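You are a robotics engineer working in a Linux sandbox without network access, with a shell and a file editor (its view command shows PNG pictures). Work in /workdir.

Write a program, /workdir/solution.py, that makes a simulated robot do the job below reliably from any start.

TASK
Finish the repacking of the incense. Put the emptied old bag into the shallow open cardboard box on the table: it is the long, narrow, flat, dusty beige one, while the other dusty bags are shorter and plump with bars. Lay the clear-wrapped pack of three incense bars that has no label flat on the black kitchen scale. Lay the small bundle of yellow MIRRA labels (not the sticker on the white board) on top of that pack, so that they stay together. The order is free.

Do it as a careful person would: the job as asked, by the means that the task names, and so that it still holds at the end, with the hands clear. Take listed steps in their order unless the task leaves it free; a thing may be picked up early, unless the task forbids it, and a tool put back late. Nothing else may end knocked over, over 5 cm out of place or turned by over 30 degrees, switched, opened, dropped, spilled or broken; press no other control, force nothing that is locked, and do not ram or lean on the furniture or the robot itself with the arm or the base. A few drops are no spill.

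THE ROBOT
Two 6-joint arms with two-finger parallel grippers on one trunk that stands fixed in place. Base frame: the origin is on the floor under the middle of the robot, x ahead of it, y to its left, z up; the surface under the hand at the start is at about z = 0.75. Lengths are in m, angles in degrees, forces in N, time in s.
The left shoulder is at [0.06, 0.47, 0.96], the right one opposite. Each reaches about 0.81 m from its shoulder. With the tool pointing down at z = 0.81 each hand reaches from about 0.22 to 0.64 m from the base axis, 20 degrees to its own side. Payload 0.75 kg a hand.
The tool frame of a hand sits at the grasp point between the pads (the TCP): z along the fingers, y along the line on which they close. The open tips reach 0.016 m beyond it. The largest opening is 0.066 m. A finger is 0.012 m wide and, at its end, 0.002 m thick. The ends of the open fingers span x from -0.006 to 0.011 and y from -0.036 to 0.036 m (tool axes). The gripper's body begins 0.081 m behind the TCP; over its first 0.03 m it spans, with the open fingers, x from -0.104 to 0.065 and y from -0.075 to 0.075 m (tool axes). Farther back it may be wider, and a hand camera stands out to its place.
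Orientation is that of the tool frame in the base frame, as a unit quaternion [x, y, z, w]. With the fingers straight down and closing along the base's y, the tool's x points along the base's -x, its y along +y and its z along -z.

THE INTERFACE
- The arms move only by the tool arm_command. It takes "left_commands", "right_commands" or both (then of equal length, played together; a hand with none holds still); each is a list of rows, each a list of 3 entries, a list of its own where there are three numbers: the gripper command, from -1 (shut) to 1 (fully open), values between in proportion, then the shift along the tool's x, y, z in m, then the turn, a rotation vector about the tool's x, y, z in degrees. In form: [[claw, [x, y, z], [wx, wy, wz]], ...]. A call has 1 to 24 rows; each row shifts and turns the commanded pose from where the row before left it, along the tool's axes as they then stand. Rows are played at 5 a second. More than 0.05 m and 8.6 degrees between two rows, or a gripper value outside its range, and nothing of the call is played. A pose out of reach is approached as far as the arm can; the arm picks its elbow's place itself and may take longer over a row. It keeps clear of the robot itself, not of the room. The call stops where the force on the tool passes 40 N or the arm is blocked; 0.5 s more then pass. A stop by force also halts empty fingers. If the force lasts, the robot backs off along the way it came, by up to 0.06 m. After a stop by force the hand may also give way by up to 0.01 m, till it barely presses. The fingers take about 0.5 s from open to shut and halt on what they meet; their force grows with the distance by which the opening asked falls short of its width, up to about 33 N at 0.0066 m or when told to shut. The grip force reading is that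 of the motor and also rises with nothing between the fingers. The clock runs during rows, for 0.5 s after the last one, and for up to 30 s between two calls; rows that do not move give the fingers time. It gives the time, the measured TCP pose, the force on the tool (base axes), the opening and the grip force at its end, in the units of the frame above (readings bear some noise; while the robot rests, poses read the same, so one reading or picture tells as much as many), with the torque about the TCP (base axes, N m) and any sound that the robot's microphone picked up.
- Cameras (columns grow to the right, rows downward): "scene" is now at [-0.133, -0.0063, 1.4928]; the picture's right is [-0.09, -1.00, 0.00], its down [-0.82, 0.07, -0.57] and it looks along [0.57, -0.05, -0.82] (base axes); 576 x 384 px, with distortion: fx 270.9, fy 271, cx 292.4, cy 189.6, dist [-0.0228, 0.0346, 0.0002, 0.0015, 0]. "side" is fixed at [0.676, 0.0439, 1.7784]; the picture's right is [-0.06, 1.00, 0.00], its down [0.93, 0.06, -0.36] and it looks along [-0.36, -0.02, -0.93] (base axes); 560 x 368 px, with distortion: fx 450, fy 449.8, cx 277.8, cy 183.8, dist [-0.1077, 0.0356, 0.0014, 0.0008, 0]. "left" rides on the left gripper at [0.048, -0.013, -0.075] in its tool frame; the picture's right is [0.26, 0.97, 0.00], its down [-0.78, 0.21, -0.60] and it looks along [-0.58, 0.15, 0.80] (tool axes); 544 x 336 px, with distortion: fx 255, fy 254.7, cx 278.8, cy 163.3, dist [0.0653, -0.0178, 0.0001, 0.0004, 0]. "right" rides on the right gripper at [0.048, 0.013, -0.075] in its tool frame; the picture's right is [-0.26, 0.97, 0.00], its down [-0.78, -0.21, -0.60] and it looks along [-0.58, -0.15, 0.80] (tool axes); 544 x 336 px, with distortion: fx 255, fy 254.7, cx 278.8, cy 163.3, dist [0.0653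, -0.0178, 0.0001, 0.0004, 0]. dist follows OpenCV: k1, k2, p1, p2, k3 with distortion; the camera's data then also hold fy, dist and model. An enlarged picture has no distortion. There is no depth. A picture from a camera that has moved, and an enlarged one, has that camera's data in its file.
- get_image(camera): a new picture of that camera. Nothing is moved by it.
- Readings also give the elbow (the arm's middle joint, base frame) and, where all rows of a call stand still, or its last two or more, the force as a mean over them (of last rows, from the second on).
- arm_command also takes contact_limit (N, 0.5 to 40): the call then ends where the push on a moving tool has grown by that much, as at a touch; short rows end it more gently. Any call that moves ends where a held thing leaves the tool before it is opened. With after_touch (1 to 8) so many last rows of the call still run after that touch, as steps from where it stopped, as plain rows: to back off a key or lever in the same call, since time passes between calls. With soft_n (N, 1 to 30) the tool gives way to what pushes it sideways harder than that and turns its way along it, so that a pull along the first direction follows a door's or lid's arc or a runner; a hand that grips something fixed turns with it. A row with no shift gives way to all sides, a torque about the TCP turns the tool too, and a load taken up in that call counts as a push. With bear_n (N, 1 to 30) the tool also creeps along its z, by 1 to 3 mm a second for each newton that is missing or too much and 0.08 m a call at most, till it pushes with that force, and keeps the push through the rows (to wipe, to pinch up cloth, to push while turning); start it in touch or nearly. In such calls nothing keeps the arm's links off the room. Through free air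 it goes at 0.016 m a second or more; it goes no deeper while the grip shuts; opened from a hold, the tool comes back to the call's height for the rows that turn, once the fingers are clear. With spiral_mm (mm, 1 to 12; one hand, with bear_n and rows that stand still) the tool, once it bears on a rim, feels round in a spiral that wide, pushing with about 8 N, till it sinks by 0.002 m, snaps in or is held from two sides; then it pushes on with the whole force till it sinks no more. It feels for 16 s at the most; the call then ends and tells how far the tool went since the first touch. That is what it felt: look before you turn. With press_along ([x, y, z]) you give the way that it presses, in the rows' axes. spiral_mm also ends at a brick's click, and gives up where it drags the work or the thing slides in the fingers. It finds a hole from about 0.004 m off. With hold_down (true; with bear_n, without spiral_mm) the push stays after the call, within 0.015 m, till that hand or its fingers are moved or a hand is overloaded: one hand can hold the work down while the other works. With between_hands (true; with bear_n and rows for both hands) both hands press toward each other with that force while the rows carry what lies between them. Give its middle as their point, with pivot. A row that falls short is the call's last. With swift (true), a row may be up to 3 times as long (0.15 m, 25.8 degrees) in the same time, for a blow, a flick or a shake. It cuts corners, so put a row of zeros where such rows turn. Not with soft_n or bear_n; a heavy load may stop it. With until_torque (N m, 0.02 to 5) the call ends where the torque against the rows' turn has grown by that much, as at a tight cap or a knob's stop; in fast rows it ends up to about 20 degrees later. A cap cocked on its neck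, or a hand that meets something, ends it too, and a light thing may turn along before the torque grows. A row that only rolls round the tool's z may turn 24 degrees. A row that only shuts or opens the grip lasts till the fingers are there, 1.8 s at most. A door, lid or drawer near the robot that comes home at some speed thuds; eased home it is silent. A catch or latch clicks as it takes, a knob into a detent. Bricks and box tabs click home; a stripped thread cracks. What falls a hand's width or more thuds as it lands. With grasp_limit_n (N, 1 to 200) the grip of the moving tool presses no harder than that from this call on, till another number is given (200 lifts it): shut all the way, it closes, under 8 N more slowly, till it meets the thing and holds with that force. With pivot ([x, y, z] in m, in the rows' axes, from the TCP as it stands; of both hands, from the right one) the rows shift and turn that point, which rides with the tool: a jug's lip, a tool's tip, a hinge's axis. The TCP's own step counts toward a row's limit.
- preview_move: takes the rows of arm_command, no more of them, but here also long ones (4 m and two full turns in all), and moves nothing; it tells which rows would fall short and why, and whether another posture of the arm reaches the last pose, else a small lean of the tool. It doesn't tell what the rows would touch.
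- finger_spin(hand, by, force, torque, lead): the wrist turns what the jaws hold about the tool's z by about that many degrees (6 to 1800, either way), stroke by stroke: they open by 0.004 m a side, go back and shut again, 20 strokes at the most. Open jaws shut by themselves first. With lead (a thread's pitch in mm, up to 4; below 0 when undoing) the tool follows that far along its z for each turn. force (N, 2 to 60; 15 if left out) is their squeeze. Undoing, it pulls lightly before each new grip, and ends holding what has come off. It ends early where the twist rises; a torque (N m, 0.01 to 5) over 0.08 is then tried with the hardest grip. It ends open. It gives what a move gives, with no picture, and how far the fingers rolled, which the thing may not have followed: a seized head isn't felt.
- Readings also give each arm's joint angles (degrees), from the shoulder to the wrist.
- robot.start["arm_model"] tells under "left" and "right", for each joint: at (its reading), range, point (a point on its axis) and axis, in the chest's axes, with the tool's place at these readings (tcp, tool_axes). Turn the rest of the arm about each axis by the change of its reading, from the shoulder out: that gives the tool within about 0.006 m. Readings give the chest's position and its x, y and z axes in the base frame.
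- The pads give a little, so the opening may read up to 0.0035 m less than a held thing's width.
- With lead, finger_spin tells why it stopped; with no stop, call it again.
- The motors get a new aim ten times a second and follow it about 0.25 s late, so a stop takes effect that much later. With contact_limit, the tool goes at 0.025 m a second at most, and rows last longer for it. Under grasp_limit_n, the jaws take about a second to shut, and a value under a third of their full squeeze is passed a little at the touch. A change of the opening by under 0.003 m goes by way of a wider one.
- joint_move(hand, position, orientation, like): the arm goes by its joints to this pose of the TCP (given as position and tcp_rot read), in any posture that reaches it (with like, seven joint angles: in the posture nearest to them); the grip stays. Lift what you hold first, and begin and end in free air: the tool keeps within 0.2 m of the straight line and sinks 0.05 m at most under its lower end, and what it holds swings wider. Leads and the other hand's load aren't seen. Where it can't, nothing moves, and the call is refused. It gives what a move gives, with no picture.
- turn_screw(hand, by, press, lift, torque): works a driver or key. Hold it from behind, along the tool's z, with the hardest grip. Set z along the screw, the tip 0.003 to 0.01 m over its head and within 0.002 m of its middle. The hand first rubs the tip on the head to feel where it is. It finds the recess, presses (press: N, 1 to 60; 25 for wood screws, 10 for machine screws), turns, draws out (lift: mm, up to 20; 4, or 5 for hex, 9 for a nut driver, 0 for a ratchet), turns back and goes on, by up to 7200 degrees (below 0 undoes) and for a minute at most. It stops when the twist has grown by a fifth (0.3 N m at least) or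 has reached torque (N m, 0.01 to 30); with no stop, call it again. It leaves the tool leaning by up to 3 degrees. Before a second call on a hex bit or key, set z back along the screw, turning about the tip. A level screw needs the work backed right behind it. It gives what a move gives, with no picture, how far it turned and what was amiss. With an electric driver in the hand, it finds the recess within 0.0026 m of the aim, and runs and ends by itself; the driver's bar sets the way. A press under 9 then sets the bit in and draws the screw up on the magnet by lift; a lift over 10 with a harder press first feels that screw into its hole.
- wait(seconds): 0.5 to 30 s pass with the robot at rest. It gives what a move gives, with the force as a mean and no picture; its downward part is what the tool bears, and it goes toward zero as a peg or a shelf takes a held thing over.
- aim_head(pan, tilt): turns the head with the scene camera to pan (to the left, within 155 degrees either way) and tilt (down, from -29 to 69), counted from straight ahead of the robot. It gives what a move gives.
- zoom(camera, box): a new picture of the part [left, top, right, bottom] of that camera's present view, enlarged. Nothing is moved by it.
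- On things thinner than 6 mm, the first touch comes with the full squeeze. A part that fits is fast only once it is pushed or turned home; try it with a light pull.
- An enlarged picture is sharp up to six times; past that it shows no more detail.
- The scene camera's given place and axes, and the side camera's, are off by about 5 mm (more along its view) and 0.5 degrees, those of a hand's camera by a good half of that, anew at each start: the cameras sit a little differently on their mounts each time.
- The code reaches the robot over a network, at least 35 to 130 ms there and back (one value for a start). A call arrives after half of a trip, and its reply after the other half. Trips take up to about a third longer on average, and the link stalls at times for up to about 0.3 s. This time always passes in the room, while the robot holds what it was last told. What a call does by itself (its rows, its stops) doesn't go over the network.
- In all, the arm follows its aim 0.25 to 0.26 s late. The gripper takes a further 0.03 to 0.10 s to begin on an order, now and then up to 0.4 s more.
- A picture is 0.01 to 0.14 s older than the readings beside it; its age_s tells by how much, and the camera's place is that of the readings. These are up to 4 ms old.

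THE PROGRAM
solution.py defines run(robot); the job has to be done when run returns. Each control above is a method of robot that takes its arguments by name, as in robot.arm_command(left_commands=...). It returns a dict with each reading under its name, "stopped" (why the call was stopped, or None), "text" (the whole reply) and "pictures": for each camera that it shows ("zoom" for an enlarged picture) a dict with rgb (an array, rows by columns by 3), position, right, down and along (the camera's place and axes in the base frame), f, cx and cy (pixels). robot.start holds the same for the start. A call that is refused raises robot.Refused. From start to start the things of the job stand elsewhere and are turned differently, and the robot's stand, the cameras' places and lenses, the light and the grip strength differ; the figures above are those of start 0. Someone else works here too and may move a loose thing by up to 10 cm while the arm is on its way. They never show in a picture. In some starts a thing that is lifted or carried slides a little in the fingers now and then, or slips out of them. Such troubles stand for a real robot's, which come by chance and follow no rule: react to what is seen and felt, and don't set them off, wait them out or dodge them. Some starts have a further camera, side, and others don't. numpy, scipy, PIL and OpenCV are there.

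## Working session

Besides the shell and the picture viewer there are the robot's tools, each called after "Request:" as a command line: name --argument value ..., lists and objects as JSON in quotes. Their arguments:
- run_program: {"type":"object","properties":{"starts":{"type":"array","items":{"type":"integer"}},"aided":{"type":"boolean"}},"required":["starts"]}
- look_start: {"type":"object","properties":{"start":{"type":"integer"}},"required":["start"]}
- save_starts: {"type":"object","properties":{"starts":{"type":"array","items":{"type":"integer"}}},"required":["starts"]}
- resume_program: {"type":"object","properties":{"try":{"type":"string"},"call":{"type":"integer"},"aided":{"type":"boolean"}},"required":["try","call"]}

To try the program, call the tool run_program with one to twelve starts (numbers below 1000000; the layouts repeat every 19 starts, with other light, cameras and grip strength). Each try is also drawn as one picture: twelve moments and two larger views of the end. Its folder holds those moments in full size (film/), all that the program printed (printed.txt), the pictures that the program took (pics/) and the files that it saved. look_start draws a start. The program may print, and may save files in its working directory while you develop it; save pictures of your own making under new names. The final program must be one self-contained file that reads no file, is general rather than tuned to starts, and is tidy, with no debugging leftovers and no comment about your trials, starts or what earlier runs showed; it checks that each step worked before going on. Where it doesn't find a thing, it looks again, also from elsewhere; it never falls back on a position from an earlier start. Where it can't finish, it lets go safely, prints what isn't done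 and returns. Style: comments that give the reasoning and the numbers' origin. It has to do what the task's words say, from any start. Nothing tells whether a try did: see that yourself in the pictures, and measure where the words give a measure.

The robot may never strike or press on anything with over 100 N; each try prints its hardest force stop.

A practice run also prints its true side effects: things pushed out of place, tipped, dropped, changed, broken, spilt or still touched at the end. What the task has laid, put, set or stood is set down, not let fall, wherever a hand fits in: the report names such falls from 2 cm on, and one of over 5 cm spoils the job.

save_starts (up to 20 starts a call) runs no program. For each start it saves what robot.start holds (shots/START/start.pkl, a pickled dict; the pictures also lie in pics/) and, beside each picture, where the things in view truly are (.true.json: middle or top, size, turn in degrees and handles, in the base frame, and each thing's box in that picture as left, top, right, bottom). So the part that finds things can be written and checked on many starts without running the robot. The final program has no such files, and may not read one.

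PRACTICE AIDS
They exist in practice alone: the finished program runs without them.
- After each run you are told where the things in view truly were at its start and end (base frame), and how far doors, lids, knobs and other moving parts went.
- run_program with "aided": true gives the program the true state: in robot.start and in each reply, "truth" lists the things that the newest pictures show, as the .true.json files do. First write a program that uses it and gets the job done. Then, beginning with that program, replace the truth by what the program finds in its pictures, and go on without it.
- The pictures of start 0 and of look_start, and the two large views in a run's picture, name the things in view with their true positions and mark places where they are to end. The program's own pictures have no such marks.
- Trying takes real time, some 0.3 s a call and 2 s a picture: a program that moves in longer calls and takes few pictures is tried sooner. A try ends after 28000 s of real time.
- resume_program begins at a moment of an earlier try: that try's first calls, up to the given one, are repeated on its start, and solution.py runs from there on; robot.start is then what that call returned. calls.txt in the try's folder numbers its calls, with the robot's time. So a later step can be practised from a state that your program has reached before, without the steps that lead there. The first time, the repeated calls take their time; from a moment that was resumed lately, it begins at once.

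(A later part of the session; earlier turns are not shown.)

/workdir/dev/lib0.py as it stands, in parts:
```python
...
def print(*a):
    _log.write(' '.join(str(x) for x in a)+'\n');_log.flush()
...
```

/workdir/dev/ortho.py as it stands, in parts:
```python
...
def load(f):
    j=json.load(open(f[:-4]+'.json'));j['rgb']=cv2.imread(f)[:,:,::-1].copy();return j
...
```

```bash
cd /workdir; mkdir -p data; python3 - <<'E'
import pickle
st=pickle.load(open('/workdir/shots/43/start.pkl','rb'))
m=st['arm_model']['right']
print([ (j['at'],j['range']) for j in m['joints']] if 'joints' in m else m)
for s in range(100,120):
    st=pickle.load(open(f'/workdir/shots/{s}/start.pkl','rb'));p=st['pictures']
    print(s,s%19,st['left_position'],st['right_position'],round(p['scene']['f']),p['scene']['rgb'].shape,round(p['left']['f']),p['left']['rgb'].shape,p['scene'].get('model'),p['left'].get('model'),st['head pan, tilt'])
E
```

```text
{'at': [49.5, 3.11, 0.0, 73.54, -0.08, 103.88, 49.34], 'range': [[-175.0, 175.0], [-104.0, 70.0], [0.0, 0.0], [2.0, 178.0], [-175.0, 175.0], [-105.0, 126.0], [-175.0, 175.0]], 'point': [[0.06, -0.47, -0.0481], [0.06, -0.47, 0.0], [0.06, -0.47, 0.0], [0.1092, -0.4124, 0.2963], [0.2356, -0.2644, 0.3425], [0.2988, -0.1904, 0.3656], [0.2982, -0.1913, 0.2608]], 'axis': [[0.0, 0.0, 1.0], [-0.7604, 0.6494, 0.0], [0.0, 0.0, 0.0], [-0.7604, 0.6494, 0.0], [0.6319, 0.7399, 0.2308], [-0.7602, 0.6497, -0.0014], [-0.005, -0.008, -1.0]], 'slides': [False, False, False, False, False, False, False], 'tcp': [0.2978, -0.192, 0.1658], 'tool_axes': [[-1.0, -0.0017, 0.0042], [-0.0018, 1.0, -0.008], [-0.0042, -0.008, -1.0]]}
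100 5 [0.3344, 0.1161, 1.0385] [0.3621, -0.209, 1.027] 277 (384, 576, 3) 255 (336, 544, 3) radial radial [0.3, 59.7]
101 6 [0.3261, 0.1394, 1.0057] [0.307, -0.1775, 1.0915] 253 (384, 576, 3) 255 (336, 544, 3) radial radial [2.1, 47.6]
102 7 [0.3268, 0.136, 1.0351] [0.3502, -0.2289, 1.0425] 223 (384, 576, 3) 255 (336, 544, 3) radial radial [-1.3, 57.9]
103 8 [0.3218, 0.1481, 1.0061] [0.376, -0.1823, 1.0062] 266 (384, 576, 3) 255 (336, 544, 3) radial radial [-3.2, 56.0]
104 9 [0.3404, 0.0988, 1.0376] [0.3147, -0.1623, 1.0416] 244 (384, 576, 3) 255 (336, 544, 3) radial radial [-9.4, 46.1]
105 10 [0.3239, 0.1429, 1.0266] [0.3771, -0.1809, 1.0059] 276 (384, 576, 3) 255 (336, 544, 3) radial radial [-0.7, 50.4]
106 11 [0.3421, 0.0925, 1.0436] [0.3743, -0.1856, 1.0058] 290 (384, 576, 3) 255 (336, 544, 3) radial radial [-0.6, 55.0]
107 12 [0.3499, 0.2292, 1.0353] [0.2882, -0.0351, 1.0601] 255 (384, 576, 3) 255 (336, 544, 3) radial radial [-0.2, 44.1]
108 13 [0.3395, 0.1016, 1.0418] [0.3115, -0.1682, 1.0539] 231 (384, 576, 3) 255 (336, 544, 3) radial radial [8.4, 58.4]
109 14 [0.3358, 0.112, 1.0047] [0.3248, -0.142, 1.0296] 284 (384, 576, 3) 255 (336, 544, 3) radial radial [-1.4, 57.8]
110 15 [0.3738, 0.1881, 1.0059] [0.3264, -0.1377, 1.0069] 237 (384, 576, 3) 255 (336, 544, 3) radial radial [15.5, 44.2]
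111 16 [0.3336, 0.1187, 1.0347] [0.3163, -0.1581, 1.0931] 255 (384, 576, 3) 255 (336, 544, 3) radial radial [4.6, 54.7]
112 17 [0.3495, 0.0587, 1.0039] [0.3118, -0.1685, 1.0621] 293 (384, 576, 3) 255 (336, 544, 3) radial radial [-11.6, 43.7]
113 18 [0.2755, 0.0912, 1.0572] [0.3142, -0.1645, 1.065] 296 (384, 576, 3) 255 (336, 544, 3) radial radial [-3.8, 47.5]
114 0 [0.3627, 0.2092, 1.0525] [0.2605, -0.1281, 1.091] 250 (384, 576, 3) 255 (336, 544, 3) radial radial [-2.4, 56.6]
115 1 [0.3449, 0.0798, 1.0048] [0.2599, -0.1287, 1.0946] 287 (384, 576, 3) 255 (336, 544, 3) radial radial [10.7, 47.7]
116 2 [0.3273, 0.1353, 1.0426] [0.3167, -0.1575, 1.0627] 277 (384, 576, 3) 255 (336, 544, 3) radial radial [-11.4, 61.4]
117 3 [0.3393, 0.1015, 1.0383] [0.2637, -0.1209, 1.1003] 231 (384, 576, 3) 255 (336, 544, 3) radial radial [-1.0, 48.5]
118 4 [0.3437, 0.0851, 1.0056] [0.3124, -0.1675, 1.0867] 242 (384, 576, 3) 255 (336, 544, 3) radial radial [-4.3, 61.8]
119 5 [0.3434, 0.0848, 1.0049] [0.3581, -0.2166, 1.0359] 236 (384, 576, 3) 255 (336, 544, 3) radial radial [-9.5, 59.4]
```

```bash
cd /workdir; ls; ls dev runs data shots | head -120; cat dev/lib0.py
```

```text
__pycache__
data
dev
pics
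runs
shots
solution.py
start0
data:

dev:
brief.py
e1.py
e2.py
e3.py
e4.py
e5.py
e6.py
e7.py
last.sh
lib0.py
list.py
m0.png
m18.png
m9.png
ortho.py
sheet.png
sheet.py

runs:
002_start0
003_start0
004_start0
005_start0
006_start1
006_start2
006_start3
006_start4
007_start10
007_start11
007_start12
007_start13
007_start14
007_start15
007_start16
007_start5
007_start6
007_start7
007_start8
007_start9
008_start24
008_start25
008_start26
008_start28
008_start29
008_start30
008_start32
008_start36
008_start37
010_start43
010_start47
010_start51
010_start55
010_start56
010_start62
010_start70
010_start75
011_start51

shots:
0
1
10
100
101
102
103
104
105
106
107
108
109
11
110
111
112
113
114
115
116
117
118
119
12
13
14
15
16
17
18
2
3
4
43
47
5
51
55
56
6
62
7
70
75
8
9
import numpy as np, time, json, pickle
from scipy.spatial.transform import Rotation as Ro
np.set_printoptions(precision=4,suppress=True,linewidth=200)
def rot(heading,tilt=0.):
    h=np.radians(heading);a=np.radians(tilt)
    y=np.array([-np.sin(h),np.cos(h),0]);z=np.array([np.sin(a)*np.cos(h),np.sin(a)*np.sin(h),-np.cos(a)])
    return np.c_[np.cross(y,z),y,z]
class Arm:
    def __init__(s,robot,h):
        s.robot=robot;s.h=h;s.take(robot.start);s.cp=s.p.copy();s.cR=s.R.copy();s.grip=min(1,s.gap/0.033-1)
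        if s.gap<0.055 and robot.start[h+'_grasp_force']>3: s.grip=-1
    def take(s,r):
        s.r=r;s.p=np.array(r[s.h+'_position']);s.R=Ro.from_quat(r[s.h+'_tcp_rot']).as_matrix();s.gap=r[s.h+'_finger_gap'];s.F=np.array(r[s.h+'_contact_force'])
    def rows(s,p,R,step=0.04,turn=7,n=None):
        rv=Ro.from_matrix(s.cR.T@R).as_rotvec(degrees=True)
        if n is None:n=int(max(1,np.ceil(np.linalg.norm(p-s.cp)/step),np.ceil(np.linalg.norm(rv)/turn)))
        out=[];d=(p-s.cp)/n;dR=Ro.from_rotvec(rv/n,degrees=True).as_matrix()
        for i in range(n):
            out.append([float(s.grip),(s.cR.T@d).tolist(),(rv/n).tolist()]);s.cp=s.cp+d;s.cR=s.cR@dR
        return out
    def send(s,rows,tag='',**kw):
        for i in range(0,len(rows),24):
            r=s.robot.arm_command(**{s.h+'_commands':rows[i:i+24]},**kw);s.take(r)
            if r['stopped']:break
        print(f"{tag:10s} t={r['time']} p={s.p} err={(s.p-s.cp)*1000} rerr={Ro.from_matrix(s.R@s.cR.T).as_rotvec(degrees=True).round(1)} F={s.F} gap={s.gap} gf={r[s.h+'_grasp_force']} stop={(r["stopped"] or "")[:60]}")
        return r
    def go(s,p,R=None,step=0.04,turn=7,n=None,tag='go',**kw):
        return s.send(s.rows(np.array(p,float),s.cR if R is None else R,step,turn,n),tag,**kw)
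    def jaw(s,g,n=1,**kw):
        s.grip=g;return s.send([[float(g),[0,0,0],[0,0,0]]]*n,'jaw',**kw)
    def sync(s): s.cp=s.p.copy()
def T(r,name):
    for t in r['truth']:
        if t['name']==name:return t
def proj(pic,P):
    d=np.array(P)-pic['position'];z=d@pic['along']
    return np.array([pic['cx']+pic['f']*(d@pic['right'])/z,pic['cy']+pic['f']*(d@pic['down'])/z])
def zoom_at(robot,cam,pic,P,k):
    u,v=proj(pic,P);H,W=pic['rgb'].shape[:2];w=W/k/2;h=H/k/2
    u=np.clip(u,w,W-w);v=np.clip(v,h,H-h)
    return robot.zoom(camera=cam,box=[int(u-w),int(v-h),int(u+w),int(v+h)])
def rep(r,names=('empty dusty bag','label slip','dusty pino bag','open order box')):
    for n in names:
        t=T(r,n)
        if t:print('    ',n,t['centre'],t.get('corners','') if 'bag' in n else t.get('lies_open',t.get('yaw')),t.get('top_z'))
def touch(A,z=0.74,lim=4):
    r=A.go([A.cp[0],A.cp[1],z],step=0.004,contact_limit=lim,tag='touch')
    if r['stopped']:A.cp[2]=A.p[2]
    return r
SH={'left':np.array([0.06,0.47,0.96]),'right':np.array([0.06,-0.47,0.96])}
def need_tilt(h,tip,heading,reach=0.585):
    for a in range(0,60):
        R=rot(heading,a)
        if np.linalg.norm(np.array(tip)-0.216*R[:,2]-SH[h])<reach:return a
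    return 60
def both(robot,L,Rr,pl,Rl,pr,RR,n):
    r=robot.arm_command(left_commands=L.rows(np.array(pl),Rl,n=n),right_commands=Rr.rows(np.array(pr),RR,n=n));L.take(r);Rr.take(r)
def survey(robot):
    robot.aim_head(pan=0,tilt=50)
    sc=robot.get_image(camera='scene')['pictures']['scene'];f=sc['f']
    rs=[zoom_at(robot,'scene',sc,[0.47,0.03,0.75],480/f)]
    for x in (0.37,0.62):
        for y in (0.3,0.0,-0.3):
            rs.append(zoom_at(robot,'scene',sc,[x,y,0.75],1250/f))
    tr={}
    for r in rs:
        for t in r['truth']:tr.setdefault(t['name'],t)
    json.dump(tr,open('truth.json','w'))
    return sc,{'truth':list(tr.values())}
_log=open('log.txt','w')
def print(*a):
    _log.write(' '.join(str(x) for x in a)+'\n');_log.flush()
def tcp_for(tip,R):
    """TCP such that lowest edge of the fingertips is at tip"""
    p=np.array(tip,float)-0.016*R[:,2]-0.0025*R[:,0];p[2]+=0.0085*abs(R[2,0]);return p
def land(A,p,extra=0.008):
    rows=A.rows(p+[0,0,0.012],A.cR,step=0.04)+A.rows(p-[0,0,0.008+extra],A.cR,n=3)
    r=A.send(rows,'land');print('   nominal z',p[2].round(4),'got',A.p[2]);return r
def rad(h,p):
    d=np.array(p)-SH[h];return np.degrees(np.arctan2(d[1],d[0]))
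def pinch(A,p,g=-1,**kw):
    rows=A.rows(p+[0,0,0.012],A.cR,step=0.05)+A.rows(p-[0,0,0.013],A.cR,n=2)+A.rows(A.cp,A.cR,n=1)+A.rows(p+[0,0,0.004],A.cR,n=1)
    A.send(rows,'land');print('   nominal z',p[2].round(4),'got',A.p[2])
    A.jaw(g,1,**kw)
def ang(d):return np.degrees(np.arctan2(d[1],d[0]))
def Rz(a):return Ro.from_rotvec([0,0,a],degrees=True).as_matrix()
```

```bash
cd /workdir; cat dev/e7.py; echo ------; cat dev/ortho.py; echo -----; cat dev/sheet.py; echo ----; cat dev/brief.py; echo ----; cat dev/list.py
```

```text
def ht(R):
    y=R[:,1];h=np.degrees(np.arctan2(-y[0],y[1]));d=np.array([np.cos(np.radians(h)),np.sin(np.radians(h)),0])
    return h,np.degrees(np.arctan2(R[:,2]@d,-R[2,2]))
def glide(A,p,h,a):
    h0,a0=ht(A.cR);p0=A.cp.copy();p=np.array(p,float)
    n=int(max(1,np.ceil(np.linalg.norm(p-p0)/0.045),np.ceil(np.hypot(h-h0,a-a0)/7.5)));rows=[]
    for i in range(1,n+1):rows+=A.rows(p0+(p-p0)*i/n,rot(h0+(h-h0)*i/n,a0+(a-a0)*i/n),turn=8.5,step=0.049)
    r=A.send(rows,'glide')
    if r['stopped']:print(r['text']);raise SystemExit
def run(robot):
    L=Arm(robot,'left');Rr=Arm(robot,'right')
    sc=robot.get_image(camera='scene')['pictures']['scene']
    def look(tag,P):
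        print(tag)
        r=zoom_at(robot,'scene',sc,P,5);rep(r,['empty dusty bag','dusty pino bag']);robot.get_image(camera='left');robot.get_image(camera='right')
    ne=np.array([0.457,-0.043,0.75]);d=np.array([0.087,-0.163,0]);d/=np.linalg.norm(d)
    gr=ne+0.16*d;hr=ang(-d);RR=rot(hr,40);pr=tcp_for(gr,RR)
    glide(Rr,pr+[0,0,0.12],25,0);glide(Rr,pr+[0,0,0.07],hr,40)
    pinch(Rr,pr)
    r=zoom_at(robot,'scene',sc,ne,5);rep(r);b=T(r,'empty dusty bag')
    cs=np.array(b['corners']);o=np.argsort(-cs[:,0]);fe=cs[o[:2]].mean(0);fe[2]=0.75;e=cs[o[0]]-cs[o[1]];e=np.array([e[1],-e[0],0]);e*=np.sign(e[0])/np.linalg.norm(e)
    gl=fe-0.016*e+0.006*np.array([-e[1],e[0],0]);hl=ang(e);al=max(35,need_tilt('left',gl,hl,0.59));Rl=rot(hl,al);pl=tcp_for(gl,Rl);print('left',gl,hl,al)
    L.grip=0.35
    glide(L,pl+[-0.02,0.03,0.08],hl,al);look('hover',ne)
    pinch(L,pl);look('held',ne)
    L.go(L.cp+[0,0.0,0.03],n=1)
    for k in range(6):
        L.go(L.cp+np.array([0,0.7,0.7])*0.025,step=0.015,tag='pull');Rr.take(L.r);print('    R',Rr.p,Rr.F,Rr.gap);look('pull',ne)
------
import json,glob,cv2,numpy as np
def load(f):
    j=json.load(open(f[:-4]+'.json'));j['rgb']=cv2.imread(f)[:,:,::-1].copy();return j
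def ortho(pics,z=0.76,res=0.002,X=(0.2,0.95),Y=(-0.6,0.65)):
    xs=np.arange(X[1],X[0],-res);ys=np.arange(Y[1],Y[0],-res)
    P=np.stack([*np.meshgrid(xs,ys,indexing='ij'),np.full((len(xs),len(ys)),z)],-1)
    out=np.zeros(P.shape,np.uint8)
    for p in pics:
        d=P-p['position'];w=d@np.array(p['along']);u=p['cx']+p['f']*(d@np.array(p['right']))/w;v=p['cy']+p['f']*(d@np.array(p['down']))/w
        H,W=p['rgb'].shape[:2];m=(u>0)&(u<W-1)&(v>0)&(v<H-1)
        out[m]=cv2.remap(p['rgb'],u.astype('f4'),v.astype('f4'),1)[m]
    return out
RUNS=[f'runs/006_start{i}' for i in range(1,5)]+[f'runs/007_start{i}' for i in range(5,17)]
if __name__=='__main__':
    ims=[]
    for r in RUNS:
        pics=[load(f'{r}/pics/{i:03d}_zoom.png') for i in range(4,11)]
        o=ortho(pics,res=0.003).copy();cv2.putText(o,r[-7:],(3,14),0,0.5,(0,255,255),1);ims.append(o)
    cv2.imwrite('dev/sheet.png',np.vstack([np.hstack(ims[i:i+4]) for i in range(0,16,4)])[:,:,::-1])
-----
import sys,glob,cv2,numpy as np,os
def sheet(files,out,cols=3,w=576):
    ims=[]
    for f in files:
        im=cv2.imread(f);h=int(w*2/3);k=min(w/im.shape[1],h/im.shape[0])
        im=cv2.resize(im,None,fx=k,fy=k,interpolation=cv2.INTER_AREA);c=np.zeros((h,w,3),np.uint8);c[:im.shape[0],:im.shape[1]]=im[:h,:w]
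        cv2.putText(c,'/'.join(f.split('/')[-3::2]),(3,14),0,0.45,(0,255,255),1);ims.append(c)
    while len(ims)%cols:ims.append(ims[0]*0)
    cv2.imwrite(out,np.vstack([np.hstack(ims[i:i+cols]) for i in range(0,len(ims),cols)]))
if __name__=='__main__':
    cols=int(sys.argv[1]);w=int(sys.argv[2]);sheet(sys.argv[3:],'/workdir/dev/sheet.png',cols,w)
----
import sys,re
for d in sys.argv[1:]:
    print('==',d);last={}
    for l in open(d+'/log.txt'):
        l=l.rstrip()
        m=re.match(r'\s+(empty dusty bag|dusty pino bag|open order box|label slip) (\[.*?\])',l)
        if m:
            if last.get(m[1])!=m[2]:print('   ',m[1].split()[1],m[2],end='');last[m[1]]=m[2]
        elif re.match(r'\w+\s+t=',l):
            if l.startswith(('land','jaw')) or not l.endswith('stop='):print('\n ',re.sub(r'rerr=\[.*?\]','',re.sub(r'\s+',' ',l))[:150],end='')
        else:print('\n',l[:100],end='')
    print()
----
import json,glob,pickle,sys
def truth(s):
    T={}
    for f in glob.glob(f'shots/{s}/pics/*.true.json'):
        for it in json.load(open(f))['things']:
            T[it['name']]=it
    return T
if __name__=='__main__':
  names={}
  for s in (map(int,sys.argv[1:]) if len(sys.argv)>1 else range(19)):
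    T=truth(s); names.update(T)
    st=pickle.load(open(f'shots/{s}/start.pkl','rb'))
    def g(n):
        t=T.get(n)
        return (t['centre'][:2],t.get('yaw')) if t else None
    print(s,'side' in st['pictures'],'lab',g('bundle of mirra labels'),'pack',g('unlabelled incense pack'),'bag',g('empty dusty bag'),'box',g('open order box'),'scale',g('kitchen scale'))
  for k,v in names.items(): print({a:b for a,b in v.items() if a not in('box','own_corners')})
```

```bash
cd /workdir; python3 dev/list.py $(seq 100 118) | cut -c1-700; ls shots/100 shots/100/pics; ls runs/010_start43 runs/011_start51
```

```text
100 True lab ([0.626, -0.117], -89.0) pack ([0.36, -0.135], 94.0) bag ([0.504, 0.067], None) box ([0.418, 0.226], -89.0) scale ([0.45, -0.3], -90.0)
101 True lab ([0.561, -0.073], -55.0) pack ([0.384, -0.078], 66.0) bag ([0.504, 0.066], None) box ([0.418, 0.226], -89.0) scale ([0.45, -0.3], -90.0)
102 True lab ([0.545, -0.071], 111.0) pack ([0.403, -0.077], -54.0) bag ([0.504, 0.066], None) box ([0.418, 0.226], -89.0) scale ([0.45, -0.3], -90.0)
103 True lab ([0.46, 0.035], -143.0) pack ([0.417, -0.047], 97.0) bag ([0.504, 0.116], None) box ([0.418, 0.276], -89.0) scale ([0.45, -0.25], -90.0)
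104 True lab ([0.622, -0.085], -9.0) pack ([0.375, -0.096], -2.0) bag ([0.504, 0.067], None) box ([0.418, 0.226], -89.0) scale ([0.45, -0.3], -90.0)
105 True lab ([0.544, -0.059], -165.0) pack ([0.394, -0.082], -29.0) bag ([0.504, 0.066], None) box ([0.418, 0.226], -89.0) scale ([0.45, -0.3], -90.0)
106 True lab ([0.457, -0.076], 95.0) pack ([0.404, -0.146], 92.0) bag ([0.504, 0.066], None) box ([0.418, 0.226], -89.0) scale ([0.45, -0.3], -90.0)
107 True lab ([0.617, 0.122], -101.0) pack ([0.379, 0.015], 69.0) bag ([0.554, 0.217], None) box ([0.468, 0.376], -89.0) scale ([0.5, -0.15], -90.0)
108 True lab ([0.59, -0.117], -73.0) pack ([0.361, -0.134], -84.0) bag ([0.504, 0.066], None) box ([0.418, 0.226], -89.0) scale ([0.45, -0.3], -90.0)
109 True lab ([0.584, -0.116], 140.0) pack ([0.45, -0.063], 171.0) bag ([0.504, 0.066], None) box ([0.418, 0.226], -89.0) scale ([0.45, -0.3], -90.0)
110 True lab ([0.638, -0.105], -2.0) pack ([0.454, -0.057], -38.0) bag ([0.554, 0.117], None) box ([0.456, 0.272], -92.0) scale ([0.5, -0.25], -90.0)
111 True lab ([0.63, -0.118], -166.0) pack ([0.438, -0.093], -106.0) bag ([0.554, 0.067], None) box ([0.468, 0.226], -89.0) scale ([0.5, -0.3], -90.0)
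112 True lab ([0.626, -0.227], -9.0) pack ([0.373, -0.108], 0.0) bag ([0.504, 0.067], None) box ([0.418, 0.226], -89.0) scale ([0.45, -0.3], -90.0)
113 True lab ([0.619, -0.182], 106.0) pack ([0.35, -0.104], 110.0) bag ([0.504, 0.067], None) box ([0.418, 0.226], -89.0) scale ([0.45, -0.3], -90.0)
114 True lab ([0.555, -0.006], 30.0) pack ([0.353, -0.04], 58.0) bag ([0.504, 0.117], None) box ([0.418, 0.276], -89.0) scale ([0.45, -0.25], -90.0)
115 True lab ([0.474, 0.001], 24.0) pack ([0.436, -0.121], 84.0) bag ([0.504, 0.066], None) box ([0.418, 0.226], -89.0) scale ([0.45, -0.3], -90.0)
116 True lab ([0.502, 0.008], -103.0) pack ([0.474, -0.092], -91.0) bag ([0.504, 0.067], None) box ([0.418, 0.226], -89.0) scale ([0.45, -0.3], -90.0)
117 True lab ([0.52, -0.014], -54.0) pack ([0.358, -0.106], 160.0) bag ([0.504, 0.067], None) box ([0.418, 0.226], -89.0) scale ([0.45, -0.3], -90.0)
118 True lab ([0.513, -0.093], 91.0) pack ([0.351, -0.067], 65.0) bag ([0.504, 0.066], None) box ([0.418, 0.226], -89.0) scale ([0.45, -0.3], -90.0)
{'name': 'empty dusty bag', 'centre': [0.504, 0.066, 0.756], 'corners': [[0.654, 0.057, 0.753], [0.65, 0.104, 0.753], [0.351, 0.073, 0.752], [0.356, 0.031, 0.752]], 'top_z': 0.765}
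{'name': 'order box', 'top': [0.418, 0.226, 0.756], 'size': [0.206, 0.246], 'yaw': -89.0}
{'name': 'unlabelled incense pack', 'centre': [0.351, -0.067, 0.756], 'size': [0.049, 0.166, 0.012], 'yaw': 65.0, 'tilt': 0, 'foot_top_z': [0.75, 0.762]}
{'name': 'kitchen scale pan', 'top': [0.468, -0.3, 0.768], 'size': [0.146, 0.14], 'yaw': -90.0}
{'name': 'bundle of mirra labels', 'centre': [0.513, -0.093, 0.755], 'size': [0.034, 0.048, 0.011], 'yaw': 91.0, 'tilt': 0, 'foot_top_z': [0.75, 0.761]}
{'name': 'kitchen scale', 'centre': [0.45, -0.3, 0.759], 'size': [0.17, 0.22, 0.018], 'yaw': -90.0, 'tilt': 0, 'foot_top_z': [0.75, 0.768]}
{'name': 'kitchen scale tare button', 'centre': [0.364, -0.355, 0.769], 'handles': [[0.364, -0.355, 0.771]], 'moves': 'slides', 'axis': [0.0, 0.0, -1.0], 'now': -0.0, 'shut_open': [0.0, 0.002]}
{'name': 'open order box', 'centre': [0.418, 0.226, 0.787], 'size': [0.22, 0.26, 0.07], 'yaw': -89.0, 'tilt': 1, 'foot_top_z': [0.75, 0.825]}
{'name': 'label slip', 'centre': [0.479, 0.065, 0.751], 'corners': [[0.504, 0.057, 0.751], [0.502, 0.077, 0.751], [0.455, 0.074, 0.751], [0.456, 0.053, 0.751]], 'top_z': 0.751, 'lies_open': 1.0}
{'name': 'packing tape roll', 'centre': [0.387, -0.471, 0.774], 'size': [0.095, 0.094, 0.048], 'yaw': -90.0, 'tilt': 0, 'foot_top_z': [0.75, 0.798]}
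{'name': 'sealed bundle of cellophane bags', 'centre': [0.404, 0.421, 0.752], 'corners': [[0.547, 0.387, 0.753], [0.294, 0.518, 0.753], [0.262, 0.456, 0.753], [0.514, 0.324, 0.752]], 'top_z': 0.753, 'lies_open': 1.0}
{'name': 'new cellophane bag', 'centre': [0.399, 0.427, 0.755], 'corners': [[0.528, 0.403, 0.755], [0.293, 0.513, 0.755], [0.265, 0.454, 0.755], [0.5, 0.344, 0.755]], 'top_z': 0.756}
{'name': 'crumpled empty bag', 'centre': [0.509, 0.532, 0.757], 'corners': [[0.594, 0.542, 0.758], [0.425, 0.561, 0.753], [0.42, 0.524, 0.756], [0.589, 0.502, 0.756]], 'top_z': 0.767}
{'name': 'dark brown glass tumbler', 'centre': [0.66, 0.425, 0.825], 'size': [0.076, 0.074, 0.125], 'yaw': -90.0, 'tilt': 0, 'foot_top_z': [0.762, 0.887]}
{'name': 'pino incense bar', 'centre': [0.695, 0.039, 0.756], 'size': [0.015, 0.165, 0.012], 'yaw': -82.0, 'tilt': 0, 'foot_top_z': [0.75, 0.762]}
{'name': 'mobile phone', 'centre': [0.525, -0.515, 0.754], 'size': [0.073, 0.152, 0.009], 'yaw': -82.0, 'tilt': 0, 'foot_top_z': [0.75, 0.759]}
{'name': 'wide copal incense bar', 'centre': [0.743, -0.224, 0.756], 'size': [0.018, 0.165, 0.011], 'yaw': -83.0, 'tilt': 0, 'foot_top_z': [0.75, 0.761]}
{'name': 'dusty pino bag', 'centre': [0.705, 0.049, 0.757], 'corners': [[0.81, 0.035, 0.751], [0.803, 0.091, 0.752], [0.598, 0.054, 0.756], [0.606, 0.016, 0.757]], 'top_z': 0.768}
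shots/100:
pics
start.pkl

shots/100/pics:
000_left.json
000_left.png
000_left.true.json
000_right.json
000_right.png
000_right.true.json
000_scene.json
000_scene.png
000_scene.true.json
000_side.json
000_side.png
000_side.true.json
runs/010_start43:
calls.txt
film.png
log.txt
printed.txt
solution.py

runs/011_start51:
calls.txt
film.png
log.txt
printed.txt
solution.py
```

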